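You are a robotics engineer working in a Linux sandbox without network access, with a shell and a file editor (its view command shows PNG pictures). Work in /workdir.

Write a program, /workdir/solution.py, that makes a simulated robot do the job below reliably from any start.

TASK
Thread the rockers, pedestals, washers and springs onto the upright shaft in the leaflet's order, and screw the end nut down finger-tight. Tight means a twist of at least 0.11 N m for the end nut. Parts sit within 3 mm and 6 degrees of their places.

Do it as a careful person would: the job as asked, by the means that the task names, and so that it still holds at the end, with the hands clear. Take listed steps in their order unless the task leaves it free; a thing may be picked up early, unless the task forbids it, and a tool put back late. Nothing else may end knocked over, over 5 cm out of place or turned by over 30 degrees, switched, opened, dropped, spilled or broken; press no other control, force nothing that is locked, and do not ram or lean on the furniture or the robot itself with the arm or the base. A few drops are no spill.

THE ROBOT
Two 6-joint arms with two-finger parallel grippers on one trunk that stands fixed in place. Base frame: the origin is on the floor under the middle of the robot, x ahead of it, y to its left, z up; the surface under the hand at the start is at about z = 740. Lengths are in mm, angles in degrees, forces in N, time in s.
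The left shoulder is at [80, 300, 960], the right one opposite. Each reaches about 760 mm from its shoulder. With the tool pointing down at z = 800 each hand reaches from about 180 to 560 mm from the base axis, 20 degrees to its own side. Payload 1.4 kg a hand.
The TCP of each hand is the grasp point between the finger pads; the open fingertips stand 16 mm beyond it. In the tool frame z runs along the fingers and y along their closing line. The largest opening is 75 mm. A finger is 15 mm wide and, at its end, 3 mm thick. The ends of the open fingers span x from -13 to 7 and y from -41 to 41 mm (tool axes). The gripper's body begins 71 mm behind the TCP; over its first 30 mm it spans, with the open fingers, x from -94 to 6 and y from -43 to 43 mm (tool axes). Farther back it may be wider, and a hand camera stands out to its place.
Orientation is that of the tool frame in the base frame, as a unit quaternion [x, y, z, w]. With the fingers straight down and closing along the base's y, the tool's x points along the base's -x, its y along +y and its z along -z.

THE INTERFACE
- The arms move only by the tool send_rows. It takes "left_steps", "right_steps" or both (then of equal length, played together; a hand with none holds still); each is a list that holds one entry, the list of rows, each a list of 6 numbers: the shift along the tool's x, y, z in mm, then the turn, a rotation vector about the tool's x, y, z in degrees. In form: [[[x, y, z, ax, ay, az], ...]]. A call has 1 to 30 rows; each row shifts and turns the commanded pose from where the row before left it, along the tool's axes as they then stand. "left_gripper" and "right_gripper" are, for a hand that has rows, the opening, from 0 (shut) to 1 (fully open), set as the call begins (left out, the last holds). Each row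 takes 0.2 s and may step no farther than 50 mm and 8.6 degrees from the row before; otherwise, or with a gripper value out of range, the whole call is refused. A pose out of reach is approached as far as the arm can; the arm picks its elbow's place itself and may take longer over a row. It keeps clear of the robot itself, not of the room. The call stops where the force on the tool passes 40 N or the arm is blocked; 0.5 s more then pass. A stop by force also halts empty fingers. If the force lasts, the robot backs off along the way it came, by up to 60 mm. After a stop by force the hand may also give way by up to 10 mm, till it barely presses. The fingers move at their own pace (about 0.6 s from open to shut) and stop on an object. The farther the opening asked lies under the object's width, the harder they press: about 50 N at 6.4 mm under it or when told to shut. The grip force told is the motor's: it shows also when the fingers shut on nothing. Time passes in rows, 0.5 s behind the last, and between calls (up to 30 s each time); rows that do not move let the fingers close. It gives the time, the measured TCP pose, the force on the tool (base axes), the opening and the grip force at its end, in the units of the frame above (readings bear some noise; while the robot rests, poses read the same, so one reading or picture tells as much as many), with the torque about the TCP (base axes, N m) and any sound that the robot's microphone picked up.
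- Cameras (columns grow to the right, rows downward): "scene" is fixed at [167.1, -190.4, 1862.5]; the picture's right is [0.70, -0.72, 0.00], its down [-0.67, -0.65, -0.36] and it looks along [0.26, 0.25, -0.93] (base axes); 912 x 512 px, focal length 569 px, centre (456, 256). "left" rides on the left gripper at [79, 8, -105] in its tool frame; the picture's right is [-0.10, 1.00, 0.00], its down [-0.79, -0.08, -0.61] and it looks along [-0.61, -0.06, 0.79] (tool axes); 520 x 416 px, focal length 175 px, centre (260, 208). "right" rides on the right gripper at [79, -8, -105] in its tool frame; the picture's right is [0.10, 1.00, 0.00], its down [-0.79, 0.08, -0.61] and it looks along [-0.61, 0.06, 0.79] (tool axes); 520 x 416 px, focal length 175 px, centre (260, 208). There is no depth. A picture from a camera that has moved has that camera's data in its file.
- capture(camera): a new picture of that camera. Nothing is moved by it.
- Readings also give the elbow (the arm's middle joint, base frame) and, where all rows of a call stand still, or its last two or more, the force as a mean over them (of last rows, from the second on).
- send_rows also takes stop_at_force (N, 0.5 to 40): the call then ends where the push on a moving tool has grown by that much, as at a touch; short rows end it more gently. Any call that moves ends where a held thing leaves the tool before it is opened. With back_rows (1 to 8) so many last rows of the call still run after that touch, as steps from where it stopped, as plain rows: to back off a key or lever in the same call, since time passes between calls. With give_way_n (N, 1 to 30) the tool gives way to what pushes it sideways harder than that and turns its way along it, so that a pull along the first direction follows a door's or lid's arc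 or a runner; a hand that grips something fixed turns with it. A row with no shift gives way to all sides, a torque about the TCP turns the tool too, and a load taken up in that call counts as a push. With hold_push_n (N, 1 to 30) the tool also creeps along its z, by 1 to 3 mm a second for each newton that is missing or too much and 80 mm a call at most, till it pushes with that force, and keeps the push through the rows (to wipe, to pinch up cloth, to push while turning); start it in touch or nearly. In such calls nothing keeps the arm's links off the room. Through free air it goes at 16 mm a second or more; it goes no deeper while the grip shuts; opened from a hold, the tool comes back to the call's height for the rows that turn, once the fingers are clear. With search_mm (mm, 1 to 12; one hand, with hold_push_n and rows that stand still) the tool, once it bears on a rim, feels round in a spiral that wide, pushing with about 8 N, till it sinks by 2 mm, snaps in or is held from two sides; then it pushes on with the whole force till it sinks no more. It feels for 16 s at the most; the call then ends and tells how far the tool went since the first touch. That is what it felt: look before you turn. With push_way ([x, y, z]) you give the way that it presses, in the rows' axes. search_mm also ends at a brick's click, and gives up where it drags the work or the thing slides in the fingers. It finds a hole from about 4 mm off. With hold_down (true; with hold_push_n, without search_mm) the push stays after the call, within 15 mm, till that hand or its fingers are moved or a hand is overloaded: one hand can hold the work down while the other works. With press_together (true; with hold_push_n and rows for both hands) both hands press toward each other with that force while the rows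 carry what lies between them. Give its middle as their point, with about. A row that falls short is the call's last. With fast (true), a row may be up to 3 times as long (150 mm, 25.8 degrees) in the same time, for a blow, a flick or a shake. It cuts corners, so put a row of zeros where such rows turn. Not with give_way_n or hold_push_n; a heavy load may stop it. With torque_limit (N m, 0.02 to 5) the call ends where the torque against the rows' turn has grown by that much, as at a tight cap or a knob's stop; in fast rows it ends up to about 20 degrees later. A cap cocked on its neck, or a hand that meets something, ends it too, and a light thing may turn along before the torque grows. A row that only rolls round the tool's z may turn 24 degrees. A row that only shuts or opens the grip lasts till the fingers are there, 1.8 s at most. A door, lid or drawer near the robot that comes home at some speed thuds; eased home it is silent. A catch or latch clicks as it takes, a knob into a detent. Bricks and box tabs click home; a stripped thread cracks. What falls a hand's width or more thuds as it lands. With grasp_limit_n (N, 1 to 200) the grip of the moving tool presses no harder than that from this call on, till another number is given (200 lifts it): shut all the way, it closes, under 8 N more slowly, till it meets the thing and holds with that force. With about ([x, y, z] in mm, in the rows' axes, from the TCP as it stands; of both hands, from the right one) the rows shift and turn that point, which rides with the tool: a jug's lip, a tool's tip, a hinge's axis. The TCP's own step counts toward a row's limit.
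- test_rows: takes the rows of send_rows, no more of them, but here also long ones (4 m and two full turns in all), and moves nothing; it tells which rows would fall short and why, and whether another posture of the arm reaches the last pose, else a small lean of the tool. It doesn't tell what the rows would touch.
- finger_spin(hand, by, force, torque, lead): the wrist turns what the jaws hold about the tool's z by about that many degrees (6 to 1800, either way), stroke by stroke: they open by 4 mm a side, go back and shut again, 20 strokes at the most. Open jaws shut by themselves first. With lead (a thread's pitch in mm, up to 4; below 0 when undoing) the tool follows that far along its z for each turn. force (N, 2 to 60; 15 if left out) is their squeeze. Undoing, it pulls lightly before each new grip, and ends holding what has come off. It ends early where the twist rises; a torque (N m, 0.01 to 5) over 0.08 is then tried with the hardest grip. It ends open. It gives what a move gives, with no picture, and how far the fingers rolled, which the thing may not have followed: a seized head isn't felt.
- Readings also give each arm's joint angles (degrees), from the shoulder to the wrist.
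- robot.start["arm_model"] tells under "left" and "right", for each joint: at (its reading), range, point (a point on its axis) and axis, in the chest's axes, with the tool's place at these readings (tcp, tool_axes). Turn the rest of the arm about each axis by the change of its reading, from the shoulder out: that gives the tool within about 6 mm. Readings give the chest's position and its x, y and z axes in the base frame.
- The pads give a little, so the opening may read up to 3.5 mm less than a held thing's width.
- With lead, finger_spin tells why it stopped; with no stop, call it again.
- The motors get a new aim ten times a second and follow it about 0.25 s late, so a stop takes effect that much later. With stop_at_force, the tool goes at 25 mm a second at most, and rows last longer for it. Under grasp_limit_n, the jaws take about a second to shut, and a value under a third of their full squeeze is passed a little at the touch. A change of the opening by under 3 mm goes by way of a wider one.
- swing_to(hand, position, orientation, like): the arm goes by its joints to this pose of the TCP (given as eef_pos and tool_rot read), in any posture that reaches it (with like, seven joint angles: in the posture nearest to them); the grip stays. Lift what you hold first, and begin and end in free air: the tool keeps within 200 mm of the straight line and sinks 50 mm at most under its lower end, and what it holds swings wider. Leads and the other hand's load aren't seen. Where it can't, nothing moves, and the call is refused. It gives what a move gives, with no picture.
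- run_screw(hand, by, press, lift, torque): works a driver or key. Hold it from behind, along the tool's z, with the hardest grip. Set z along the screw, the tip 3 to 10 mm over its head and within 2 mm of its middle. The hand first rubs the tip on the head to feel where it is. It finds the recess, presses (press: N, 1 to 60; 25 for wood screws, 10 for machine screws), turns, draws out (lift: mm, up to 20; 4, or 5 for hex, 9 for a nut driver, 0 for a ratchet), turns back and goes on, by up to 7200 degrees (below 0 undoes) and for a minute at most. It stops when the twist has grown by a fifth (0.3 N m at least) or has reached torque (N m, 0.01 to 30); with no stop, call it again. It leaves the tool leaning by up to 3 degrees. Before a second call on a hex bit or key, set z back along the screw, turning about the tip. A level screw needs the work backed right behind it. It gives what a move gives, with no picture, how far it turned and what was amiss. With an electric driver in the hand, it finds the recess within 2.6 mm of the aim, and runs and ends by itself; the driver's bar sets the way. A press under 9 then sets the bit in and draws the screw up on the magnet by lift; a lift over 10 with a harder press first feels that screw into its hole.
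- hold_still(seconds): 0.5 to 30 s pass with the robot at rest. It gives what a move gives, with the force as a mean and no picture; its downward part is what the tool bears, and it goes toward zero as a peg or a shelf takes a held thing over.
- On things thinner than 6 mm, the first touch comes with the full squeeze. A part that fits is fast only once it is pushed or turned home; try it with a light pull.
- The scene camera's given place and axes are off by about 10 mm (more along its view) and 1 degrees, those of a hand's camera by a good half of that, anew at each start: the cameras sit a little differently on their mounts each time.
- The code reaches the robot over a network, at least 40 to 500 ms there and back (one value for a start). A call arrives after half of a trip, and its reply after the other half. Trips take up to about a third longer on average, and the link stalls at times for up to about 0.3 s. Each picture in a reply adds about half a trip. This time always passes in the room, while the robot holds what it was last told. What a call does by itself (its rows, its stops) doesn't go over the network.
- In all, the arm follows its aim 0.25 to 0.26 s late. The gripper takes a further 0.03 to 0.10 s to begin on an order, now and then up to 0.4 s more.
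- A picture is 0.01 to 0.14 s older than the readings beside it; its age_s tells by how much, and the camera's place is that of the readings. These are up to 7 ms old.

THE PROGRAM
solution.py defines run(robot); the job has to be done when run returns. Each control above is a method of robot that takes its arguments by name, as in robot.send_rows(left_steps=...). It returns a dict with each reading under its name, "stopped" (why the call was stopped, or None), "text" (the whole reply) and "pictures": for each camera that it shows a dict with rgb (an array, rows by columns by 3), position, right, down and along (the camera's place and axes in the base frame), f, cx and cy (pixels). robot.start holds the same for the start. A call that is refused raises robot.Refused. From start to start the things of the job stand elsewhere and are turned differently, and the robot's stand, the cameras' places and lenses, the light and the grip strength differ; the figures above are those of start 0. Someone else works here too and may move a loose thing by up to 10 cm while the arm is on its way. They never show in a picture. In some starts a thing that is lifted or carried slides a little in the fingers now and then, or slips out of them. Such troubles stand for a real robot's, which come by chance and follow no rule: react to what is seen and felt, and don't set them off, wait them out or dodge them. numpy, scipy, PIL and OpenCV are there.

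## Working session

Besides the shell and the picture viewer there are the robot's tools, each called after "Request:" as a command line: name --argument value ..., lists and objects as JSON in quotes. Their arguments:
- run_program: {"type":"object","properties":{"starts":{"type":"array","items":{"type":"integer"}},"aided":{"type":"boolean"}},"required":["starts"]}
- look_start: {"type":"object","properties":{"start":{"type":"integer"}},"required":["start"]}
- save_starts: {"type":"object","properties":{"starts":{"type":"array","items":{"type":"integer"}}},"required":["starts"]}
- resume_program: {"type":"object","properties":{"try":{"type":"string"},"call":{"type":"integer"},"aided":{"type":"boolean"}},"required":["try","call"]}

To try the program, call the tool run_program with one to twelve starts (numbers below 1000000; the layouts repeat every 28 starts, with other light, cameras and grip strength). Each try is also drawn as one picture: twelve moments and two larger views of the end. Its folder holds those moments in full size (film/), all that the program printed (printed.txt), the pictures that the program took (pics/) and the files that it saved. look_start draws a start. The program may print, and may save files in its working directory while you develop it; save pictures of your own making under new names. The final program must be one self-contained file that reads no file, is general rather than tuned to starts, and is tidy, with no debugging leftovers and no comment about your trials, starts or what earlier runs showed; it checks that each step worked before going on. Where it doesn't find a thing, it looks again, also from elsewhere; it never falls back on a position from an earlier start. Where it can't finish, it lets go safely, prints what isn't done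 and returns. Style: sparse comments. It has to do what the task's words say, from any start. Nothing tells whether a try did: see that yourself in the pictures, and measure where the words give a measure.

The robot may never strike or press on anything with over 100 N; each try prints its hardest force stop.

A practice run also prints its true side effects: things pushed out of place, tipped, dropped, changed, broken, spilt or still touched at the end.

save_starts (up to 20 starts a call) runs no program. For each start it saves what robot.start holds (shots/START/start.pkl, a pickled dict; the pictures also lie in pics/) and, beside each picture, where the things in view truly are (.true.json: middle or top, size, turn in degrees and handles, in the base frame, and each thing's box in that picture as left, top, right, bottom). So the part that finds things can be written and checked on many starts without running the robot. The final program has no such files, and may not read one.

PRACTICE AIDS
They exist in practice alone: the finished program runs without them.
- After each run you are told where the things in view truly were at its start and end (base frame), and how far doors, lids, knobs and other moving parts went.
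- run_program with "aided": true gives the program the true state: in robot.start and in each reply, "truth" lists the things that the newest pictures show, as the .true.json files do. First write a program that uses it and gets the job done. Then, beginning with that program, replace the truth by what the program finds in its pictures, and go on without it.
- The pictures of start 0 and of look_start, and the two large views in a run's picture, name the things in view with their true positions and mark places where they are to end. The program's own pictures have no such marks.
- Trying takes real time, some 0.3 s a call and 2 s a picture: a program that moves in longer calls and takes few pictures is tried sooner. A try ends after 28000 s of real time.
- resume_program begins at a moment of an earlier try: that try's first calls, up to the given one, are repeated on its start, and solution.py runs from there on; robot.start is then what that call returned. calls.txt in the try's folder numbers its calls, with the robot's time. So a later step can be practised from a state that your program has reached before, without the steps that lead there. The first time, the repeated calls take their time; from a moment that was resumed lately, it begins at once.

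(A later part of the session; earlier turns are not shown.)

```bash
cd /workdir && sed -n 620,1200p solution.py
```

```text
    def take(self, reply):
        p, turn, self.width, torque = (
            reply[f"{self.name}_{key}"] for key in ("eef_pos", "tool_rot", "gripper_width", "wrist_torque"))
        self.twist = torque[2]
        self.read(np.array(p), Rotation.from_quat(turn).as_matrix())

    def read(self, p, R):
        self.reading, self.motors = (p, R), self.chain.solve(p, R)
        self.waist = np.clip(self.waist, self.motors[0] - WAIST_PLAY, self.motors[0] + WAIST_PLAY)

    def sag(self, q):
        """How far the hand's weight usually bends each joint, beyond what it does at the start."""
        def levers(q):
            p, R, points, axes = self.chain.frames(q)
            return (np.cross(UP, (p + R @ [-30, 0, -110])[..., None, :] - points) * axes).sum(-1)
        return SAG * (levers(q) - levers(self.chain.at))

    def drift(self, q):
        return self.offsets + (1 + self.softness) * self.sag(q)

    @property
    def joints(self):
        return np.r_[self.waist, self.motors[1:]] + self.drift(self.motors)

    @property
    def pose(self):
        return self.place(self.joints)

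    def place(self, q):
        p, R = self.chain.pose(q)
        return p + self.base, R

    def solve(self, p, R):
        return self.chain.solve(p - self.base, R)

    def margin(self, q):
        return np.minimum(self.chain.margin(q), self.chain.margin(q - self.offsets))

    def eased(self, p, R):
        """A pose at the same place, turned as little as will keep the joints off their ends."""
        turn, lean = grid(np.arange(-32, 33, 4), [0, -4, 4])
        axes = tool(heading_of(R) + turn, tilt_of(R) + lean)
        cramped = np.maximum(4 - self.margin(self.solve(p, axes)), 0)
        return p, axes[(np.abs(turn) + 4 * np.abs(lean) + 10 * cramped).argmin()]

    def spheres(self, q, width):
        """Centres and radii of spheres that cover the fingers, the hand, the wrist and the forearm."""
        p, R, points, _ = self.chain.frames(q)
        fingers = np.concatenate([FINGER, FINGER * [1, -1, 1, 1]])
        spread = np.sign(fingers[:, 1:2]) * [0, 0.5, 0] * np.asarray(width, float)[..., None, None]
        elbow, bend, motor = (points[..., i, :] for i in (2, 3, 4))
        wrist = p + R @ self.chain.R.T @ (self.chain.wrist - self.chain.tcp)
        links = [wrist, 1.5 * motor - 0.5 * wrist] + [bend + share * (elbow - bend) for share in (0, 0.25, 0.5)]
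        hand = [p[..., None, :] + local @ np.swapaxes(R, -1, -2) for local in (fingers[:, :3] + spread, BODY[:, :3])]
        return (np.concatenate(hand + [np.stack(links, -2)], -2) + self.base,
                np.r_[fingers[:, 3], BODY[:, 3], 40, 42, 52, 45, 45])

    def locate(self, view):
        """Sets the view's pose, and how that changes with this arm's errors."""
        p, R, points, axes = self.chain.frames(view.joints + self.drift(view.joints))
        eye = p + R @ (self.eye + self.eye_shift)
        view.eye = eye + self.base + view.slack[:3]
        view.R = rotation(view.slack[3:]) @ R @ rotation(self.lens_turn) @ self.lens
        view.tool = p + self.base, R
        by_joint = np.c_[np.radians(np.cross(axes, eye - points)), axes].T
        view.motion = np.c_[by_joint, np.eye(6, 3), np.kron(np.eye(2), R), by_joint @ self.sag(view.joints)]

    def look(self, picture=None):
        picture = picture or self.robot.capture(camera=self.name)["pictures"][self.name]
        R = axes_of(picture) @ self.lens.T
        self.read(picture["position"] - R @ self.eye, R)
        view = View(picture, self, np.r_[self.waist, self.motors[1:]])
        self.locate(view)
        view.blind = view.mask(make_hand(self.width), *view.tool[::-1], 4 if self.error.any() else 8)
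        return view

    def send(self, poses, step, opening=None, **options):
        """Plays rows through poses as the arm reads them; returns why it stopped, if it did."""
        rows = []
        for p, R in poses:
            p0, R0 = self.aim
            turn = turn_of(R0.T @ R)
            n = int(max(norm(p - p0) / step, norm(turn) / 8.4)) + 1
            rows += [np.r_[(R0 @ rotation(turn * k / n)).T @ (p - p0) / n, turn / n].tolist() for k in range(n)]
            self.aim = p, R
        if opening is not None:
            options[self.name + "_gripper"] = float(np.clip(opening / FULL_OPENING, 0, 1))
        for first in range(0, len(rows), 30):
            reply = self.robot.send_rows(**{self.name + "_steps": [rows[first:first + 30]]}, **options)
            self.take(reply)
            if reply["stopped"] or "out of reach" in reply["text"]:
                short = norm(self.aim[0] - self.reading[0]) > 25
                self.aim, self.bias, self.astray = self.reading, np.zeros(6), True
                return reply["stopped"] or ("it fell short" if short else None)
        return None

    def rest(self, seconds):
        self.take(self.robot.hold_still(seconds=seconds))

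    def anchor(self):
        """Makes the commanded pose known again, which a stop or a row out of reach leaves in doubt."""
        self.rest(0.5)
        p, R = self.aim = self.reading
        self.astray = False
        with suppress(self.robot.Refused):
            self.take(self.robot.swing_to(hand=self.name, position=p.tolist(),
                                          orientation=Rotation.from_matrix(R).as_quat().tolist(),
                                          like=np.insert(self.motors, 2, 0).tolist()))

    def command(self, p, R):
        q = self.solve(p, R)
        p, R = self.chain.pose(q - self.drift(q))
        return p + self.bias[:3], rotation(self.bias[3:]) @ R

    def go(self, *poses, step=25.0, **options):
        """Straight moves through true poses."""
        stopped = self.send([self.command(p, R) for p, R in poses], step, **options)
        if stopped:
            raise Trouble(f"the {self.name} arm stopped: {stopped}")

    def sweep(self, path, step=36.0, **options):
        """A move through joint angles, from free air."""
        if self.astray:
            self.anchor()
        dense = np.vstack([np.linspace(a, b, 40) for a, b in zip(path, path[1:])])
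        dense -= self.drift(dense)
        p, R = self.chain.pose(dense)
        turns = norm(turn_of(np.swapaxes(R[:-1], 1, 2) @ R[1:]))
        # Quick joints set the hand swinging, the more so the straighter the elbow is.
        bends = np.abs(np.diff(dense, axis=0))[:, 1:4].max(1) / np.clip(dense[1:, 2] / 12, 2, 7)
        rows = np.r_[0, np.cumsum(np.max([norm(np.diff(p, axis=0)) / step, turns / 7.5, bends], 0)) + 1e-6]
        marks = np.r_[np.linspace(0, rows[-1], int(rows[-1]) + 2)[1:-1], max(rows[-1] - 0.25, 0), rows[-1]]
        q = np.stack([np.interp(np.sort(marks), rows, column) for column in dense.T], -1)
        self.bias = np.zeros(6)
        stopped = self.send(zip(*self.chain.pose(q)), 49.0, **options)
        if stopped:
            raise Trouble(f"the {self.name} arm stopped: {stopped}")
        swings = dense[:, 0] - dense[-1, 0]
        for swing in swings[np.abs(swings) > 1][-1:]:
            self.waist = self.motors[0] + WAIST_PLAY * np.sign(swing)

    def miss(self, p, R):
        here, axes = self.pose
        return np.r_[p - here, turn_of(R @ axes.T)]

    def trim(self, p, R, axes=(1, 1, 1)):
        """Leads the command by what the soft joints fall short of this pose."""
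        gain = np.r_[0.85 * np.array(axes), 0.6, 0.6, 0.6]
        self.bias = np.clip(self.bias + gain * self.miss(p, R), -MOST_BIAS, MOST_BIAS)

    def settle(self, p, R, within, tries=3):
        """Creeps up to a pose; an axis with an infinite tolerance is left alone."""
        for _ in range(tries):
            miss = self.miss(p, R)
            if (np.abs(miss[:3]) < within).all() and norm(miss[3:]) < 1.2:
                break
            self.trim(p, R, np.isfinite(within))
            self.go((p, R), step=5)

    def lower(self, p, R, height=14.0):
        """Comes down to a pose, the last part slowly and with the joints' lag allowed for."""
        self.go((p + (height + 8) * UP, R), (p + height * UP, R), step=16)
        self.trim(p + height * UP, R)
        self.go((p, R), step=5)

    def grip(self, opening, force=None):
        options = {} if force is None else {"grasp_limit_n": force}
        self.send([self.aim], 1.0, opening, **options)
        return self.width

    def let_go(self, opening):
        """Eases the joints first, so that the hand doesn't spring aside as it opens."""
        self.bias = np.zeros(6)
        self.send([self.reading], 8.0)
        self.grip(opening, 200)


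# ---------------------------------------------------------------- the bench

CELLS = np.dstack(np.meshgrid(np.arange(150.0, 960, 10), np.arange(-750.0, 760, 10), [TABLE], indexing="ij"))


@dataclass(eq=False)
class Thing:
    name: str
    R: np.ndarray
    t: np.ndarray
    sightings: list = field(default_factory=list)
    kind: str = ""

    @property
    def shape(self):
        return SHAPES[self.name]

    @property
    def middle(self):
        return self.t + self.R @ self.shape.middle

    @property
    def fallen(self):
        return self.name in FALLEN


def at_cells(image, points):
    index = np.round((points[..., :2] - CELLS[0, 0, :2]) / 10).astype(int)
    index = np.clip(index, 0, np.array(image.shape) - 1)
    return image[index[..., 0], index[..., 1]]


def distance_from(cells):
    return 10 * cv2.distanceTransform((~cells).astype(np.uint8), cv2.DIST_L2, 5) - 5


class Bench:
    """What is known to stand on the table, and how the arms get around it."""

    def __init__(self, robot):
        self.arms = [Arm(robot, "left"), Arm(robot, "right")]
        self.things, self.gone, self.stack, self.fixture = [], [], [], None
        self.bare = np.zeros(CELLS.shape[:2], bool)
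        self.to_wall = self.to_edge = np.full(CELLS.shape[:2], 1e3)

    @property
    def top(self):
        return COLLAR + sum(part.shape.height for part in self.stack)

    @property
    def pegs(self):
        return [rack.t + rack.R @ peg for rack in self.things if rack.name == "rack" for peg in PEGS]

    def on_axis(self, z):
        return np.r_[self.fixture.t[:2], z]

    def assembly(self, without):
        """The fixture and the stack as one shape, about the shaft's foot."""
        pieces = [(ANY, piece @ thing.R.T + thing.t - self.fixture.t)
                  for thing in [self.fixture] + self.stack if thing is not without for piece in thing.shape.pieces]
        return Shape("assembly", pieces, faint=self.fixture.shape.faint)

    def within_reach(self, spot):
        return min(norm((spot - arm.chain.point[0])[:2]) for arm in self.arms) < 780

    def forget(self, thing):
        self.things.remove(thing)
        self.gone.append(thing)

    def map_table(self, views):
        """Whatever lies beyond the table that has been seen counts as a wall that leans back like the leaflet."""
        for view in views:
            sharp = view.shows(CELLS) & (norm(CELLS - view.eye) < 3.2 * (view.eye[2] - TABLE))
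            self.bare |= sharp & (view.sample(view.table, view.project(CELLS)[0]) > 0.7)
        table = self.bare.copy()
        for thing in self.things:
            table |= thing.shape.distance((CELLS.reshape(-1, 3) + UP - thing.t) @ thing.R).reshape(table.shape) < 25
        table = cv2.morphologyEx(table.astype(np.uint8), cv2.MORPH_OPEN, np.ones((3, 3), np.uint8))
        table = cv2.morphologyEx(table, cv2.MORPH_CLOSE, np.ones((9, 9), np.uint8))
        _, patches = cv2.connectedComponents(table, connectivity=4)
        table = patches == at_cells(patches, self.fixture.t)
        self.to_edge = distance_from(~table)
        self.to_wall = distance_from(~table & (CELLS[..., 0] > 600))

    def clearance(self, arm, q, width, skip=(), load=None, landing=False):
        """The least gap between the arm and its surroundings, for each row of joint angles."""
        centres, radii = arm.spheres(q, width)
        if load is not None:
            p, R = arm.place(q)
            points = load.shape.points[::len(load.shape.points) // 24] @ load.R.T + load.t
            centres = np.concatenate([p[:, None] + points @ np.swapaxes(R, 1, 2), centres], 1)
            radii = np.r_[np.full(len(points), 2.0), radii]
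        x, y, z = np.moveaxis(centres, -1, 0)
        low = landing & (radii < 7)
        gaps = np.min([z - TABLE + 60 * low, np.maximum(x - 170, z - 930), arm.side * y + 290, 630 - np.abs(y),
                       np.maximum(at_cells(self.to_wall, centres) + 0.3 * (z - TABLE), z - 1070)], 0)
        for thing in self.things + self.stack:
            if thing not in skip:
                near = norm(centres - thing.middle) < thing.shape.radius + 40 + radii
                near &= z - radii < (thing.shape.points @ thing.R[2]).max() + thing.t[2] + 40
                gaps[near] = np.minimum(gaps[near], thing.shape.distance((centres[near] - thing.t) @ thing.R))
        return np.minimum((gaps - radii).min(1), 40)

    def route(self, arm, goal, width, load=None, gap=16.0):
        """Joint angles to pass on a clear way to the goal."""
        start = arm.joints
        ends = self.clearance(arm, np.array([start, goal]), width, load=load)
        near = []
        for p, R in map(arm.place, (start, goal)):
            steps = np.column_stack(grid([0, -70, -140], [0] if gap > 10 else [-45, 0, 45], [-60, 0, 60, 130]))
            near.append(arm.solve(p + steps @ yawed(heading_of(R)).T, R))
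        x, y, z, heading = grid([330, 430], [0, 170, 320], [860, 1000], [-60, -10])
        far = arm.solve(np.c_[x, arm.side * y, z], tool(arm.side * heading, 35))
        nodes = np.vstack([start, goal, *near, far])
        free = (arm.margin(nodes) > 0) & (self.clearance(arm, nodes, width, load=load) > gap)
        nodes = nodes[np.r_[True, True, free[2:]]]
        places = arm.place(nodes)[0]
        length = norm(places[:, None] - places) + 2 * norm(nodes[:, None] - nodes) + 30
        checked = set()
        while True:
            cost, before = dijkstra(length, indices=1, return_predecessors=True)
            if not np.isfinite(cost[0]):
                if gap > 5:
                    return self.route(arm, goal, width, load, gap / 2)
                raise Trouble(f"no clear way for the {arm.name} arm")
            way = [0]
            while way[-1] != 1:
                way.append(before[way[-1]])
            legs = [leg for leg in zip(way, way[1:]) if leg not in checked]
            if not legs:
                return nodes[way]
            for a, b in legs:
                q = np.linspace(nodes[a], nodes[b], int(length[a, b] / 20) + 2)
                slope, dip = (0.15, 1.5) if gap > 5 else (0.05, 3.5)
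                eased = (ends + slope * norm(arm.place(q)[0][:, None] - places[:2])).min(1) - dip
                checked.add((a, b))
                if (self.clearance(arm, q, width, load=load) < np.minimum(gap, eased)).any():
                    length[a, b] = length[b, a] = np.inf
                    break

    def travel(self, arm, p, R, opening=None, load=None, gap=16.0):
        """Takes one arm to a pose, with the other one out of its way."""
        for other in self.arms:
            if other is not arm:
                self.park(other)
        way = self.route(arm, arm.solve(p, R), max(arm.width, opening or 0), load, gap)
        arm.sweep(way, 36.0 if load is None else 28.0, opening=opening)

    def park(self, arm):
        p, R = parking(arm)
        if norm(arm.pose[0] - p) > 50:
            arm.sweep(self.route(arm, arm.solve(p, R), FULL_OPENING), opening=FULL_OPENING)

    def look_at(self, spot, arms=None, height=210.0, gap=25.0):
        """A picture from a clear place that shows this spot of the table."""
        heading, tilt = grid(np.arange(-105, 106, 15), [0, 12, 24, 36])
        R = tool(heading, tilt)
        eye = np.r_[spot[:2], TABLE + height] - height * np.tan(np.radians(tilt + 16))[:, None] * forward(heading)
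        choices = []
        for arm in arms or self.arms:
            p = eye - R @ arm.eye
            q = arm.solve(p, R)
            score = 0.5 * np.minimum(arm.margin(q), 25) - tilt - 0.04 * norm(p - arm.pose[0])
            usable = (arm.margin(q) > 4) & (self.clearance(arm, q, FULL_OPENING) > gap)
            choices += [(score[i], arm, p[i], R[i]) for i in np.flatnonzero(usable)]
        if not choices:
            return None
        _, arm, p, R = max(choices, key=lambda choice: choice[0])
        self.travel(arm, p, R, FULL_OPENING, gap=gap)
        return arm.look()

    def screens(self, view, thing, load=None):
        """The things that may hide a part of this one."""
        ray, (p, R) = unit(thing.middle - view.eye), view.tool
        held = [] if load is None else [(load.shape, R @ load.R, p + R @ load.t)]
        return held + [(other.shape, other.R, other.t) for other in self.things + self.stack if other is not thing
                       and norm(np.cross(other.middle - view.eye, ray)) < other.shape.radius + thing.shape.radius
                       and (other.middle - thing.middle) @ ray < other.shape.radius + thing.shape.radius]


def parking(arm):
    return np.array([330.0, arm.side * 400, 930]), tool(arm.side * 20, 10)


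# ---------------------------------------------------------------- survey

ORDER = ["inlet rocker", "plain pedestal", "exhaust rocker", "washer", "spring", "washer",
         "inlet rocker", "oil pedestal", "exhaust rocker", "washer", "spring", "washer",
         "inlet rocker", "plain pedestal", "exhaust rocker", "washer", "nut"]
ARM_SPREAD = np.r_[np.repeat([0.7, 3.0, 4.0, 4.5, 0.5], 3), 0.6]
VIEW_SPREAD = np.array([0.6, 0.6, 0.5, 0.17, 0.17, 0.15])
SURVEY_RING = [(330, 290, 930, -80, 12), (430, 310, 950, -45, 42), (450, 330, 930, -5, 25), (340, 370, 920, 45, 10)]
UPRIGHT = np.eye(3)


def shape_name(kind):
    return kind if kind in SHAPES else family(kind)


def ways_of_lying(kind):
    return [shape_name(kind)] + [name for name in FALLEN if name.split(maxsplit=1)[1] == shape_name(kind)]


def least_support(kind):
    """An empty peg has edges enough to pass for half a washer."""
    return 0.66 if kind == "washer" else 0.55


def adjust(arms, views, things, scales):
    """Fits the arms' errors, the things' places and some slack in each view to all sightings."""
    blocks = ([(arm, arm.error, ARM_SPREAD) for arm in arms] + [(view, view.slack, VIEW_SPREAD) for view in views]
              + [(thing, np.zeros(3), np.full(3, 50.0)) for thing in things])
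    ends = np.cumsum([len(value) for _, value, _ in blocks])
    index = {id(owner): np.arange(end - len(value), end) for (owner, value, _), end in zip(blocks, ends)}
    prior = np.diag(1 / np.concatenate([spread for _, _, spread in blocks]))
    for arm in arms:
        # The errors turn the hand far more than they shift its tip.
        p, _, points, axes = arm.chain.frames(arm.chain.at)
        at = index[id(arm)]
        prior[np.ix_(at[6:9], at[:6])] = np.radians(np.cross(axes, p - points)).T / ARM_SPREAD[6]
    for scale in scales:
        H = prior.T @ prior
        g = -H @ np.concatenate([value for _, value, _ in blocks])
        for thing in things:
            period = thing.shape.period
            for seen in thing.sightings:
                view, twist = seen.view, yaw_of(seen.R @ thing.R.T)
                R = yawed(twist - (wrap(twist, period) if period else 0)) @ thing.R
                placed = seen.points @ R.T + thing.t
                miss = ((seen.pixels - view.project(placed)[0]) * seen.normals).sum(1)
                G = view.gradient(placed, seen.normals)
                by_view = -np.c_[G, np.radians(np.cross(placed - view.eye, G))]
                by_yaw = np.radians(np.cross(placed - thing.t, G))[:, 2] * bool(period)
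                J = np.c_[by_view @ view.motion, by_view, G[:, :2], by_yaw]
                weights = seen.weights / (1 + np.average(miss ** 2, weights=seen.weights + 1e-9) / scale ** 2) ** 2
                at = np.concatenate([index[id(owner)] for owner in (view.arm, view, thing)])
                H[np.ix_(at, at)] += (J.T * weights) @ J
                g[at] += (J.T * weights) @ miss
        step = np.linalg.solve(H, g)
        for owner, value, _ in blocks[:len(arms) + len(views)]:
            value += step[index[id(owner)]]
        for view in views:
            view.arm.locate(view)
        for thing in things:
            dx, dy, turn = step[index[id(thing)]]
            thing.R, thing.t = yawed(turn) @ thing.R, thing.t + [dx, dy, 0]


def cluster(found, gate):
    """Groups the sightings of several views into things."""
    things = []
    for seen, pixel in sorted(found, key=lambda pair: norm(pair[0].t - pair[0].view.eye)):
        t, period = seen.view.on_plane(pixel, TABLE), seen.shape.period
        reach = gate * (2 if seen.name in ("fixture", "rack") else 1)
        same = [thing for thing in things if family(thing.name) == family(seen.name) and norm(thing.t - t) < reach
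                and all(other.view is not seen.view for other in thing.sightings)
                and (not period or abs(wrap(yaw_of(seen.R @ thing.R.T), period)) < 20)]
        if same:
            min(same, key=lambda thing: norm(thing.t - t)).sightings.append(seen)
        else:
            things.append(Thing(seen.name, yawed(yaw_of(seen.R)), t, [seen]))
    return things


def evidence(thing, views, edges=True):
    """Agreement of colours, the table's share around and the edges' support; near views count most."""
    rows = [(1e-9, -1, 0, 0)]
    for view in views:
        _, mean, around, share = view.judge(thing.shape, thing.R, thing.t)
        if share > 0.6 and norm(thing.middle - view.eye) < 600:
            support = edges and view.track(thing.shape, thing.R, thing.t, [2, 2, 1, 0.5, 0.5, 3], reaches=[1.5]).support
            rows.append((share / norm(thing.middle - view.eye) ** 2, mean, around, support))
    rows = np.array(rows)
    return np.average(rows[:, 1:], 0, rows[:, 0])


def overlap(a, b):
    return a.shape.distance((b.middle[None] * [1, 1, 0] + (b.t[2] + 4) * UP - a.t) @ a.R)[0] < 8


def shade(rocker, views):
    """A rocker's brightness against the table around it."""
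    top = np.array([[x, y, 15] for x in (20, 25, 30, 35) for y in (-2, 0, 1.5)]) @ rocker.R.T + rocker.t
    around = level(circle(60) + rocker.t[:2], TABLE)
    shades = []
    for view in views:
        bare = view.shows(around) & (view.sample(view.table, view.project(around)[0][None])[0] > 0.7)
        if view.shows(top).all() and bare.sum() > 5 and norm(rocker.t - view.eye) < 2.2 * (view.eye[2] - TABLE):
            shades.append(view.brightness(top) - view.brightness(around[bare]))
    return np.median(shades) if shades else 0.0


def nipple(pedestal, views):
    """Above zero where the oil nipple shows."""
    return sum(view.judge(SHAPES["oil pedestal"], pedestal.R, pedestal.t)[0]
               - view.judge(SHAPES["pedestal"], pedestal.R, pedestal.t)[0] for view in views)


class Survey:
    """Finds the fixture and the parts, and from them the errors of the arms and cameras."""

    def __init__(self, bench):
        self.bench, self.views, self.found = bench, [], []
        self.registered, self.divide = 0, 0.0

    def add(self, view):
        if view is not None:
            view.read_colours()
            self.views.append(view)
            for seen in view.detect(STANDING):
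                self.found.append((seen, view.project(seen.t)[0]))

    def register(self):
        bench, self.registered = self.bench, len(self.views)
        for gate in (45, 25, 14):
            things = cluster([pair for pair in self.found if pair[0].name != "rack"], gate)
            adjust(bench.arms, self.views, things, gate / np.array([2, 4, 8, 14]))
        racks = [Thing("rack", rack.R, rack.t + shift * rack.R[:, 1]) for shift in range(-64, 65, 8)
                 for rack in cluster([pair for pair in self.found if pair[0].name == "rack"], 25)]
        things += sorted(racks, key=lambda rack: evidence(rack, self.views, False)[0])[-1:]
        known, bench.things = bench.things, []
        self.refine(things, 6)
        rated = [(thing, *evidence(thing, self.views)) for thing in things]
        for thing, mean, around, support in sorted(rated, key=lambda r: -r[3] - 0.2 * r[1] - (r[0].name == "fixture")):
            plausible = mean > 0.1 and around > (0.25 if thing.name == "fixture" else 0.5) and support > 0.47
            if plausible and bench.within_reach(thing.t) and not any(
                    overlap(other, thing) or other.name == thing.name == "fixture" for other in bench.things):
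                bench.things.append(thing)
        fixtures = [thing for thing in bench.things if thing.name == "fixture"]
        if not fixtures:
            bench.things = known
            return
        bench.fixture = fixtures[0]
        washers = [Thing("washer", UPRIGHT, peg) for peg in bench.pegs]
        bench.things += [washer for washer in washers if evidence(washer, self.views, False)[0] > -0.6]
        self.sort_out()
        self.refine(bench.things, 3)
        bench.things = [thing for thing in bench.things
                        if thing.sightings or thing.name in ("washer", "rack", "fixture")]
        bench.map_table(self.views)

    def refine(self, things, leeway):
        """Follows each thing's edges in every view that shows it, and fits everything to them."""
        for thing in things:
            views = [view for view in self.views if thing.name == "fixture" or (
                view.shows(thing.middle) and norm(thing.middle - view.eye) < 500)]
            tracked = [view.track(thing.shape, thing.R, thing.t, [leeway, leeway, 2, 0.7, 0.7, leeway],
                                  self.bench.screens(view, thing)) for view in views]
            thing.sightings = [seen for seen in tracked if seen.support > 0.5 and len(seen.points) > 20]
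        adjust(self.bench.arms, self.views, things, (6, 3, 1.5, 1, 1))

    def learn(self, view, load=None):
        """Adds a view of the known things to the fit."""
        bench, kept = self.bench, copy(view)
        kept.slack = np.zeros(6)
        for thing in bench.things:
            if thing is bench.fixture or (view.shows(thing.middle) and norm(thing.middle - view.eye) < 450):
                screens = bench.screens(view, thing, load)
                seen = kept.track(thing.shape, thing.R, thing.t, [3, 3, 1.5, 0.6, 0.6, 2], screens)
                if seen.support > 0.6 and len(seen.points) > 20:
                    thing.sightings.append(seen)
        kept.rgb = kept.contrast = kept.blind = None
        self.views.append(kept)
        adjust(bench.arms, self.views, bench.things + bench.gone, (4, 2, 1))
        for part in bench.stack:
            part.t = bench.on_axis(part.t[2])
        view.arm.locate(view)

    def classify(self, thing, views):
        """Tells a light rocker from a dark one and the oil pedestal from a plain one."""
        thing.kind = thing.name
        if thing.name == "rocker":
            thing.kind = "inlet rocker" if shade(thing, views) > self.divide else "exhaust rocker"
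        elif family(thing.name) == "pedestal":
            thing.kind = "oil pedestal" if nipple(thing, views) > 0 else "plain pedestal"
            thing.name = shape_name(thing.kind)

    def sort_out(self):
        shades = [shade(thing, self.views) for thing in self.bench.things if thing.name == "rocker"]
        self.divide = np.median(shades) if len(shades) == 6 else 0.0
        for thing in self.bench.things:
            self.classify(thing, self.views)

    def seek(self, lost):
        """Looks for a part around its last place, and then all over the table; true once it is found."""
        bench = self.bench
        ring = [lost.t[:2] + 120 * forward(angle)[:2] for angle in range(0, 360, 90)]
        for spot in [lost.t[:2]] + ring + sorted(SEARCH, key=lambda spot: norm(spot - lost.t[:2])):
            view = bench.look_at(np.array(spot))
            if view is None:
                continue
            self.learn(view)
            for guess in sorted(self.candidates(view, lost.kind), key=lambda guess: norm(guess.t - lost.t)):
                found = self.confirm(guess, lost.kind, view) if self.unknown(guess) else None
                if found is not None:
                    bench.things.append(found)
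                    if found.kind == lost.kind:
                        return True
        return False

    def unknown(self, thing):
        bench = self.bench
        return bench.within_reach(thing.t) and not any(
```

```bash
cd /workdir && sed -n 1200,1780p solution.py
```

```text
        return bench.within_reach(thing.t) and not any(
            overlap(other, thing) for other in bench.things if other.name != "rack" or family(thing.name) != "washer")

    def candidates(self, view, kind):
        """What in the picture may be a part of this kind, however it lies."""
        view.read_colours()
        sightings = [seen for seen in view.detect(STANDING + ways_of_lying(kind)[1:])
                     if family(seen.name) == family(kind) and seen.support > least_support(kind) - 0.1]
        if kind == "washer":
            on_pegs = [self.likeliest(view, Thing(kind, UPRIGHT, peg), kind) for peg in self.bench.pegs]
            sightings += [seen for seen in on_pegs if seen.support > least_support(kind)]
        return [Thing(seen.name, yawed(yaw_of(seen.R)), seen.t) for seen in sightings]

    def likeliest(self, view, guess, kind):
        """The best of the ways in which a part may lie about here."""
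        pegs = [peg for peg in self.bench.pegs if kind == "washer" and norm((peg - guess.t)[:2]) < 20]
        tries = []
        for name in dict.fromkeys([guess.name] + ways_of_lying(kind)):
            shape, lean = SHAPES[name], 6 if name == "fallen washer" else 0.5
            for R in yawed(np.arange(0, max(shape.period, 1), 24)) @ guess.R:
                t = np.r_[(guess.middle - R @ shape.middle)[:2], TABLE]
                if pegs:
                    t = pegs[0] + R @ [9, 0, -7.5] * (name in FALLEN)
                tries.append(view.track(shape, R, t, [3.5, 3.5, 1, lean, lean, 8 * bool(shape.period)]))
        return max(tries, key=lambda seen: seen.support - 0.04 * (seen.name in FALLEN))

    def confirm(self, guess, kind, view):
        """The part behind a guess, if a closer picture shows it too."""
        view = self.bench.look_at(guess.t, height=165.0) or view
        view.read_colours()
        seen = self.likeliest(view, guess, kind)
        z = TABLE + (seen.t[2] > TABLE + 4) * (PEGS[0, 2] - 7.5 * (seen.name in FALLEN))
        found = Thing(seen.name, yawed(yaw_of(seen.R)), np.r_[seen.t[:2], z], kind=kind)
        if not found.fallen:
            self.classify(found, [view])
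        return found if seen.support > least_support(kind) else None

    def missing(self):
        kinds = [thing.kind for thing in self.bench.things + self.bench.stack]
        return [kind for kind in dict.fromkeys(ORDER) if kinds.count(kind) < ORDER.count(kind)]

    def doubtful(self):
        return [thing for thing in self.bench.things if thing.name != "washer" and
                sum((250 / norm(thing.middle - seen.view.eye)) ** 2 for seen in thing.sightings) < 1]

    def look_around(self):
        """Pictures from each arm's own side, and more of them if these don't show the fixture."""
        for turn in (0, 20, -12):
            for arm in self.bench.arms:
                for x, y, z, heading, tilt in SURVEY_RING:
                    p, R = np.array([x, arm.side * y, z]), tool(arm.side * (heading + turn), tilt)
                    arm.sweep([arm.joints, arm.solve(p, R)])
                    self.add(arm.look())
            self.register()
            if self.bench.fixture is not None:
                return
        raise Trouble("the fixture is nowhere to be seen")

    def run(self):
        bench = self.bench
        for arm in bench.arms:
            self.add(arm.look(arm.robot.start["pictures"][arm.name]))
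        self.look_around()
        shaft = bench.fixture.t * [1, 1, 0]
        for arm in bench.arms:
            for x, y in ((-170, 40), (130, 150)):
                self.add(bench.look_at(shaft + [x, arm.side * y, 0], [arm], gap=30.0))
        self.register()
        for thing in self.doubtful():
            self.add(bench.look_at(thing.t))
        for spot in [None] + SEARCH:
            if spot and self.missing():
                self.add(bench.look_at(np.array(spot)))
            if len(self.views) > self.registered:
                self.register()
        self.calibrate()

    def calibrate(self):
        """Pictures from postures like those of the job."""
        bench = self.bench
        for arm in bench.arms:
            poses = [(np.array([430, arm.side * 290, 850]), heading) for heading in (75, -80)]
            poses += [(bench.on_axis(z) - back * forward(arm.side * heading), heading)
                      for heading, back, z in ((-65, 110, 860), (-65, 45, 1050), (-10, 45, 1050))]
            for p, heading in poses:
                R = tool(arm.side * heading, 50)
                q = arm.solve(p, R)[None]
                if arm.margin(q) > 2 and bench.clearance(arm, q, FULL_OPENING) > 14:
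                    bench.travel(arm, p, R, FULL_OPENING, gap=25.0)
                    self.learn(arm.look())


SEARCH = [(700, -200), (700, 100), (520, -430), (520, 430), (340, -220), (340, 220), (680, -400), (680, 350),
          (520, -200), (520, 200), (330, 0), (330, -450), (330, 450)]


# ---------------------------------------------------------------- grasps and plans

HOVER = 75.0
OVER_TIP = TIP + 22
FAR_TILT = 62.0
LEANING = (40, 44, 48, 50, 52, 56)
STEEP = (0, 15, 30)


@dataclass(frozen=True)
class Grasp:
    """Where the pads meet a part, and the hand's heading, both in the part's frame."""
    centre: tuple
    heading: float
    width: float
    tips: float
    tilts: tuple = STEEP + LEANING
    threads: bool = True
    cost: float = 0.0
    tumble: float = 0.0

    @property
    def opening(self):
        return self.width + 14 if self.width else 0

    def pose(self, t, yaw, tilt):
        """The tool's pose on a level part, with the fingertips as far over its underside as `tips` says."""
        heading, lean = yaw + self.heading, np.radians(tilt)
        rise = self.tips + np.maximum(14 * np.cos(lean) + 6 * np.sin(lean), 15 * np.cos(lean))
        p = t + yawed(yaw) @ [*self.centre, 0] + np.multiply.outer(rise, UP)
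        return p - 0.11 * np.asarray(tilt)[..., None] * forward(heading), tool(heading, tilt)

    def clearing_tilt(self, z, tilt):
        """The least tilt from this one on that keeps the gripper's body off the shaft, with the part at this height."""
        tilts = np.arange(tilt, 70, 0.5)
        p, R = self.pose(z * UP, np.full(len(tilts), -self.heading), tilts)
        face = p[:, None] + np.linspace([0, 0, -64.5], [-94, 0, -64.5], 20) @ np.swapaxes(R, 1, 2)
        return tilts[((face[..., 0] < -15.5) | (face[..., 2] > TIP + 12)).all(1).argmax()]


@dataclass(frozen=True)
class Hook:
    """The shut fingertips in a part's bore. A rolled hand reaches farther and keeps its camera higher."""
    heading: float
    roll: float
    tips: float
    opening: float = 0.0

    def pose(self, t, _yaw, tilt):
        R = tool(self.heading, tilt) @ yawed(self.roll)
        return t + self.tips * UP - R @ [5, -3 * np.sign(self.roll), 14], R


def pedestal_grasps(length):
    """Across the foot's ends for threading; the other ways, some of them askew, only move it on the table."""
    middle = length / 2 - 31
    ways = [(-25.5, 90, 54), (-25.5, 270, 54), (-2, 270, 32), (middle, 0, length), (middle, 180, length)]
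    return and_higher([Grasp((0, -25.5), 90, 54, 4.5)], 10) + [Grasp((0, -2), 90, 32, 4.5, (0, 15), False, 1)] + [
        Grasp((0, y), heading + skew, width, 4.5, threads=False, cost=2 + abs(skew) / 2 + 6 * (width > 60))
        for y, heading, width in ways for skew in ((0, -16, 16) if width < 60 else (0,))]


def and_higher(grasps, tips):
    """A higher hold keeps the camera off the table with the hand leaning farther, and so reaches farther."""
    return grasps + [replace(grasp, tips=tips, tilts=LEANING[-1:], cost=grasp.cost + 3) for grasp in grasps]


def tumbling(width, tips, ahead=(0, 180), behind=(0, 180)):
    """Holds that tip a fallen part back as the hand leans ahead or comes upright, and some that only move it."""
    tipping = [Grasp((0, 0), heading, width, tips, (tilt,), False, cost, tumble)
               for headings, tilt, tumble, cost in ((ahead, -12, 68, 0), (ahead, 0, 56, 4), (behind, 52, -64, 2))
               for heading in headings]
    return tipping + [Grasp((0, 0), heading, width, tips, threads=False, cost=16)
                      for heading in range(0, 360, 30 if width < 30 else 180)]


GRASPS = {
    "rocker": and_higher([Grasp((0, 0), end + skew, 30, 4.8 + 0.18 * max(skew, 0) * (end == 0), cost=abs(skew) / 8)
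                          for end in (0, 180) for skew in range(-20, 21, 10)], 9.5),
    "pedestal": pedestal_grasps(47),
    "oil pedestal": pedestal_grasps(67),
    "spring": and_higher([Grasp((0, 0), heading, 26, 6.5) for heading in range(-180, 180, 15)], 12),
    "washer": [Grasp((0, 0), heading, 32, -4.6) for heading in range(-180, 180, 15)],
    "nut": [Grasp((0, 0), heading, 19, 5.6) for heading in range(-180, 180, 60)],
    "fallen spring": tumbling(26, 7),
    "fallen nut": tumbling(24.5, 7, [0], [180]),
    "upturned nut": tumbling(26, 7, range(0, 360, 60), range(0, 360, 60)),
    "fallen pedestal": tumbling(32, 20),
    "fallen oil pedestal": tumbling(32, 20),
    "fallen washer": [Grasp((0, 0), end + skew, 32, 1.5, threads=False, cost=abs(skew) / 5)
                      for end in (0, 180) for skew in range(-60, 61, 20)],
}
VALVE_END = Grasp((41.5, -2.6), 160, 13, 4.8)


def lies_flat(thing):
    return thing.name == "washer" and thing.t[2] < TABLE + 8


def grasps_for(thing):
    """The fingertips reach below a washer on its peg; one on the table is best pinched with the hand upright."""
    if not lies_flat(thing):
        return GRASPS[thing.name]
    return [replace(grasp, tips=2.0, tilts=tilts, cost=cost) for grasp in GRASPS[thing.name]
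            for tilts, cost in ((STEEP + LEANING[:1], 0), (LEANING[1:2], 8), (LEANING[2:-1], 20))]


@dataclass
class Plan:
    """How to take a thing. The goal is a place, yaw and tumble on the table, a hook's pull, or none for the shaft."""
    score: float
    thing: Thing
    arm: Arm
    grasp: Grasp
    tilt: float
    goal: tuple = None
    rise: float = 0.0

    @property
    def spot(self):
        """Where the hand's camera sees the thing; that is a little higher or lower than it stands."""
        return self.thing.t + self.rise * UP

    @property
    def pose(self):
        return self.grasp.pose(self.spot, yaw_of(self.thing.R), self.tilt)


def best(plans):
    return max(filter(None, plans), key=lambda plan: plan.score, default=None)


class Planner:
    """Chooses how to take a part: straight to the shaft, or first to a better place on the table."""

    def __init__(self, bench):
        self.bench, self.tried, self.gap = bench, [], 2.5

    @property
    def target_yaw(self):
        return wrap(yaw_of(self.bench.fixture.R), 180) - 90

    def rate(self, arm, p, R, width, skip, lifts=(0, 25, HOVER), least=2.0, plenty=16.0):
        """How comfortably the hand can come down to these poses; minus infinity where it can't."""
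        joints = [arm.solve(p + lift * UP, R) for lift in lifts]
        margin = np.min([arm.margin(q) for q in joints], 0)
        usable = margin > least
        gap = np.zeros(len(p))
        if usable.any():
            gap[usable] = np.min([self.bench.clearance(arm, q[usable], width, skip, landing=True) for q in joints], 0)
        repeats = sum((norm(p - spot) < 12) & (np.abs(wrap(heading_of(R) - heading_of(axes))) < 8)
                      for user, spot, axes in self.tried if user is arm)
        rating = np.minimum(margin - plenty, 0) + 1.5 * np.minimum(gap - 10, 0) - 8 * repeats
        return np.where(usable & (gap > self.gap) & (repeats < 2), rating, -np.inf)

    @property
    def turning_height(self):
        return min(self.bench.top + 16, SHOULDER - 7)

    def at_shaft(self, arm, grasp, yaws, z, tilt):
        bench = self.bench
        p, R = grasp.pose(bench.on_axis(z), yaws, tilt)
        return self.rate(arm, p, R, grasp.opening, [bench.fixture] + bench.stack, (0,), 8 + self.gap, 20.0)

    @property
    def pivot_height(self):
        return max(SHOULDER - 34, self.bench.top + 4)

    def course(self, arm, name, grasp, tilt, steep=None):
        """A rating of this grasp at the shaft; the part's yaws over the tip and on the stack, and the last tilt."""
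        top, low = self.bench.top, self.turning_height
        yaws = arm.side * np.arange(-85.0, 26, 5) - grasp.heading
        ends = np.full(len(yaws), self.target_yaw) if SHAPES[name].period == 360 else yaws
        turns, steep = wrap(ends - yaws), steep or grasp.clearing_tilt(top, tilt)
        if name == "nut":
            stages = [(yaws, OVER_TIP, tilt), (yaws, SHOULDER, tilt)]
        else:
            stages = [(yaws, OVER_TIP, tilt), (yaws, self.pivot_height, tilt), (yaws, low, steep),
                      (ends - turns / 2, low, steep), (ends, low + 10, steep), (ends, top, steep)]
        rating = np.min([self.at_shaft(arm, grasp, *stage) for stage in stages], 0)
        # Only a round part can pivot between the pads.
        usable = (np.abs(turns) < 60) & (steep == tilt or family(name) != "pedestal")
        rating = np.where(usable, rating - np.abs(turns) / 8, -np.inf)
        i = rating.argmax()
        courses = [(rating[i], (ends[i] - turns[i], ends[i], steep))]
        if name == "rocker" and rating[i] < -6 and steep < FAR_TILT:
            rating, course = self.course(arm, name, grasp, tilt, FAR_TILT)
            courses.append((rating - 5, course))
        return max(courses)

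    def holds(self, thing, threading):
        """The ways to take a thing where it lies."""
        plans = []
        for arm in self.bench.arms:
            for grasp in grasps_for(thing):
                tilts = np.array([tilt for tilt in grasp.tilts if tilt in LEANING or not threading], float)
                if grasp.threads or not threading:
                    p, R = grasp.pose(thing.t, np.full(len(tilts), yaw_of(thing.R)), tilts)
                    rating = self.rate(arm, p, R, grasp.opening, [thing])
                    plans += [Plan(score - grasp.cost, thing, arm, grasp, tilt)
                              for score, tilt in zip(rating, tilts) if score > -np.inf]
        return plans

    def direct(self, thing):
        plans, at_shaft = [], {}
        for plan in self.holds(thing, True):
            key = plan.arm, plan.tilt, plan.grasp if thing.shape.period == 360 else plan.grasp.tips
            if key not in at_shaft:
                at_shaft[key] = self.course(plan.arm, thing.name, plan.grasp, plan.tilt)[0]
            rating = at_shaft[key]
            if rating > -np.inf:
                score = plan.score + 0.6 * rating - 0.3 * abs(plan.tilt - 54)
                plans.append(replace(plan, score=score))
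        return best(plans)

    def by_its_end(self, rocker):
        """A hold on a rocker of the stack whose hub a washer covers."""
        plans, yaws, z = [], self.target_yaw + np.array([-8.0, 8.0]), rocker.t[2]
        for arm, tilt in product(self.bench.arms, LEANING + (FAR_TILT,)):
            rating = self.at_shaft(arm, VALVE_END, yaws, z, VALVE_END.clearing_tilt(z, tilt)).min()
            if rating > -np.inf:
                plans.append(Plan(rating - 0.3 * abs(tilt - 54), rocker, arm, VALVE_END, tilt))
        return best(plans)

    def room(self, thing, spots):
        """How far these spots are from the table's edge and from all other things."""
        others = [other.shape.distance((spots + 5 * UP - other.t) @ other.R)
                  for other in self.bench.things if other is not thing]
        return np.min(others + [at_cells(self.bench.to_edge, spots) - 15], 0)

    def staging(self, thing):
        """Free places and turns on the table, rated by how well the part goes to the shaft from there."""
        x, y = grid(np.arange(320, 561, 40), np.arange(-360, 361, 40))
        spots = np.c_[x, y, np.full(len(x), TABLE)]
        spots = spots[self.room(thing, spots) > thing.shape.radius + 16]
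        index, yaws = grid(np.arange(len(spots)), np.arange(0, 360 if thing.fallen else max(thing.shape.period, 1), 15))
        places, scores = spots[index.astype(int)], np.full(len(yaws), -np.inf)
        if thing.fallen:
            return places, yaws, np.minimum(self.room(thing, places) - 70, 0) / 5 - norm(places[:, :2] - [420, 0]) / 40
        for arm in self.bench.arms:
            for grasp in GRASPS[thing.name][::1 if thing.shape.period else 2]:
                for tilt in [tilt for tilt in (48, 52, 56) if grasp.threads and tilt in grasp.tilts]:
                    rating = self.course(arm, thing.name, grasp, tilt)[0]
                    if rating > -np.inf:
                        here = self.rate(arm, *grasp.pose(places, yaws, tilt), grasp.opening, [thing], (0, HOVER))
                        scores = np.maximum(scores, here + 0.6 * rating - grasp.cost)
                        break
        if np.isfinite(scores).any():
            off = np.abs(wrap(yaws[:, None] - np.unique(yaws[np.isfinite(scores)]))).min(1)
            scores = np.where(np.isfinite(scores), scores, -60 - off / 6 - norm(places[:, :2] - [400, 0]) / 15)
        return places, yaws, scores

    def restage(self, thing):
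        holds = sorted(self.holds(thing, False), key=lambda plan: -plan.score)
        if not holds:
            return None
        places, yaws, scores = self.staging(thing)
        plans = []
        for plan in holds[:24]:
            tumble = plan.grasp.tumble
            p, R = plan.grasp.pose(places + 4 * bool(tumble) * UP, yaws, plan.tilt + tumble)
            total = scores + self.rate(plan.arm, p, R, plan.grasp.opening, [thing], (0, HOVER))
            total -= norm(places - thing.t) / 80
            if np.isfinite(total).any():
                i = total.argmax()
                plans.append(replace(plan, score=plan.score + total[i], goal=(places[i], yaws[i], tumble)))
        return best(plans)

    def drag(self, thing):
        """A pull along the table toward the robot."""
        plans, others = [], [other for other in self.bench.things if other is not thing]
        tilts, outline = np.array([20.0, 35, 50, 56, 59, 62, 65]), thing.shape.points @ thing.R.T + thing.t
        pulls = []
        for angle, length in product(range(105, 256, 15), (35, 70)):
            pull = length * forward(angle)
            swept = np.vstack([outline + pull * share for share in (0.3, 0.6, 1)])
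            gap = min(other.shape.distance((swept - other.t) @ other.R).min() for other in others)
            if gap > 0 and at_cells(self.bench.to_edge, thing.t + pull) > 60:
                pulls.append((pull, min(gap, 12)))
        for arm, heading, roll in product(self.bench.arms, range(-90, 91, 10), (0, -50, 50)):
            hook = Hook(heading, roll, thing.shape.height - (5 if thing.name == "nut" else 8))
            p, R = hook.pose(thing.t, 0, tilts)
            start = self.rate(arm, p, R, 0, [thing], (0, 45)) - np.maximum(tilts - 50, 0) / 3 - abs(roll) / 15
            for pull, gap in pulls if np.isfinite(start).any() else ():
                rating = start + self.rate(arm, p + pull, R, 0, [thing], (0, 45))
                nearer = -pull @ unit((thing.t - arm.chain.point[0]) * [1, 1, 0])
                if rating.max() > -np.inf and nearer > 15:
                    plans.append(Plan(rating.max() + gap + nearer / 4, thing, arm, hook, tilts[rating.argmax()], pull))
        return best(plans)

    def stranded(self):
        """The parts that no hand could take once the whole stack stands in the way."""
        later = copy(self.bench)
        later.things, later.stack = [thing for thing in later.things if thing.kind not in ORDER], []
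        for kind in ORDER:
            later.stack.append(Thing(shape_name(kind), yawed(self.target_yaw), later.on_axis(later.top)))
        return [thing for thing in self.bench.things
                if thing.kind in ORDER and thing.name != "washer" and not Planner(later).holds(thing, False)]

    def choose(self, parts, threading=True):
        """The best next move for any of these parts; with less room to spare if there is none."""
        for gap in (2.5, -0.5, -3.5):
            self.gap = gap
            plan = best(map(self.direct, parts)) if threading else None
            if plan is None or (plan.score < -20 and not self.tried and plan.thing.name != "washer"):
                plan = best(map(self.restage, parts)) or plan
            if plan is None or (plan.score < -28 and len(self.tried) < 3 and plan.thing.name != "washer"):
                plan = best(map(self.drag, parts)) or plan
            if plan is not None:
                self.tried.append((plan.arm, *plan.pose))
                return plan
        return None


# ---------------------------------------------------------------- handling parts

FIRM, SNUG, LIGHT = 50.0, 30.0, 10.0
FREE = np.inf


def holding(load, R, t):
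    """The tool's pose that gives the held part this pose."""
    axes = R @ load.R.T
    return t - axes @ load.t, axes


def backed(p, R, back, up):
    return p - back * forward(heading_of(R)) + up * UP, R


def spin_of(thing, leeway):
    return leeway if thing.shape.period else 0.0


class Handler:
    """Takes parts from the table, carries them and puts them down."""

    def __init__(self, robot):
        self.bench = Bench(robot)
        self.survey, self.planner = Survey(self.bench), Planner(self.bench)
        self.plan = self.load = None

    @property
    def arm(self):
        return self.plan.arm

    @property
    def carried(self):
        """Where the held part is, by the arm's readings."""
        p, R = self.arm.pose
        return p + R @ self.load.t

    def glance(self, thing):
        """A part's pose in a new picture from near it."""
        view = self.arm.look()
        self.survey.learn(view)
        leeway = [1.8] * 3 if thing.t[2] > TABLE else [3, 3, 3] if thing.sightings else [3.5, 3.5, 1.7]
        turns = [6 if thing.name == "fallen washer" else 0.6] * 2 + [spin_of(thing, 4)]
        screens = self.bench.screens(view, thing)
        near, wide = (view.track(thing.shape, thing.R, thing.t, shifts + turns, screens)
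                      for shifts in (leeway, [4.5] * 3))
        return wide if near.support < min(0.5, wide.support - 0.15) else near

    def hover(self, height, least):
        """Comes over the plan's part and corrects its place by a picture."""
        bench, arm, thing = self.bench, self.arm, self.plan.thing
        bench.travel(arm, *backed(*self.plan.pose, 0, height), self.plan.grasp.opening)
        seen = self.glance(thing)
        if seen.support < least:
            arm.rest(3.0)
            seen = self.glance(thing)
        bench.forget(thing)
        if seen.support < least:
            self.survey.seek(thing)
            raise Trouble(f"the {thing.kind} is not where it was")
        # One low picture tells the distance less well than all the earlier ones.
        ray = unit(seen.t - seen.view.eye)
        spot = seen.t - ray * np.clip((seen.t - thing.t) @ ray, -5, 5) * (0.7 if thing.sightings else 0.4)
        self.plan.thing = Thing(thing.name, yawed(yaw_of(seen.R)), np.r_[spot[:2], thing.t[2]], kind=thing.kind)
        self.plan.rise = np.clip(spot[2] - thing.t[2], -3.5, 3.5)
        bench.things.append(self.plan.thing)

    def pick(self, least):
        self.hover(HOVER, least)
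        part, (p, R) = self.plan.thing, self.plan.pose
        self.arm.lower(p, R)
        self.arm.settle(p, R, (1.3, 1.3, 1.5))
        if lies_flat(part):
            self.arm.go((p - 9 * UP, R), step=4)
        held = self.close_on(part)
        self.bench.forget(part)
        self.arm.go((p + 12 * UP, R), (p + HOVER * UP, R))
        if not held:
            self.survey.seek(part)
            raise Trouble(f"the fingers didn't close on the {part.kind}")
        self.check_grip()

    def close_on(self, part):
        """Grips a part, and works out how it then sits in the hand."""
        arm, grasp = self.arm, self.plan.grasp
        narrower, wider = (3.6, 2) if grasp.threads else (6, 5)
        if not -narrower < arm.grip(0, FIRM) - grasp.width < wider:
            arm.grip(grasp.opening)
            return False
        p, R = arm.pose
        squared = part.shape.period and part.name != "rocker"
        turn = yawed(heading_of(R) - grasp.heading) if squared else part.R
        centre = self.plan.spot + part.R @ [*grasp.centre, 0]
        across = forward(heading_of(R) + 90)
        centre -= across * ((centre - p) @ across)
        self.load = Thing(part.name, R.T @ turn, R.T @ (centre - turn @ [*grasp.centre, 0] - p), kind=part.kind)
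        return True

    @property
    def empty(self):
        return self.arm.width < self.plan.grasp.width - 7

    def check_grip(self):
        if self.empty:
            raise Trouble(f"the {self.load.kind} has left the fingers")

    def check_load(self, view):
        """Measures how the part sits in the fingers, and whether it has slid."""
        self.check_grip()
        load, (p, R) = self.load, view.tool
        leeways = [[0.3, 0.8, 0.7, 0.3, 0.5, spin_of(load, 2.5)], [1, 1, 3.5, 0.5, 0.5, spin_of(load, 3.5)]]
        if load.name == "rocker":
            leeways.append([1.5, 1, 3.5, 1, 5, 3.5])
        axes = yawed(heading_of(R))
        tries = [view.track(load.shape, R @ load.R, p + R @ load.t, leeway, axes=axes) for leeway in leeways]
        seen = tries[np.argmax([seen.support - 0.1 * looser for looser, seen in enumerate(tries)])]
        if seen.support > 0.45:
            load.R, load.t = R.T @ seen.R, R.T @ (seen.t - p)

    def put_down(self, spot, yaw, tumble=0.0):
        arm, load = self.arm, self.load
        axes = rotation(-tumble * forward(yaw + self.plan.grasp.heading + 90)) @ yawed(yaw)
        t = spot - (load.shape.points @ axes[2]).min() * UP
        self.bench.travel(arm, *backed(*holding(load, axes, t), 0, HOVER), load=load)
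        self.check_load(arm.look())
        p, R = holding(load, axes, t)
        arm.lower(p, R)
        arm.settle(p, R, (FREE, FREE, 1.5), 2)
        self.check_grip()
        part, self.load = replace(load, R=yawed(yaw_of(arm.pose[1] @ load.R)), t=np.r_[self.carried[:2], spot[2]]), None
        self.bench.things.append(part)
        arm.let_go(self.plan.grasp.opening)
        p, R = arm.pose
        arm.go((p + 25 * UP, R), (p + HOVER * UP, R))
        # A grip askew may or may not have turned the part, and a tipped part drops onto its base.
        if part.fallen or (family(part.name) == "pedestal" and self.plan.grasp.heading % 90):
            self.bench.forget(part)
            self.survey.seek(part)

    def put_back(self):
        self.put_down(self.plan.thing.t, yaw_of(self.plan.thing.R))

    def drag(self, least):
        self.hover(45, least)
        arm, part, pull, (p, R) = self.arm, self.plan.thing, self.plan.goal, self.plan.pose
        arm.lower(p + 14 * UP, R, 8)
        arm.settle(p + 14 * UP, R, (1, 1, 2))
        self.bench.forget(part)
        arm.go((p, R), step=5)
        arm.go((p + pull, R), step=8)
        moved = replace(part, t=part.t + (arm.pose[0] - p) * [1, 1, 0])
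        arm.go((p + pull + 25 * UP, R), (p + pull + HOVER * UP, R))
        self.survey.seek(moved)

    def handle(self, parts, attempt, threading=True):
        """One move toward having one of these parts in the hand, held so that it goes onto the shaft."""
        plan, least = self.planner.choose(parts, threading), 0.42 if attempt < 4 else 0.25
        if plan is None:
            self.planner.tried = []
            self.bench.forget(parts[0])
            self.survey.seek(parts[0])
            raise Trouble(f"the {parts[0].kind} can't be reached")
        self.plan = plan
        if isinstance(plan.grasp, Hook):
            self.drag(least)
        else:
            self.pick(least)
            if plan.goal is not None:
                self.put_down(*plan.goal)
```

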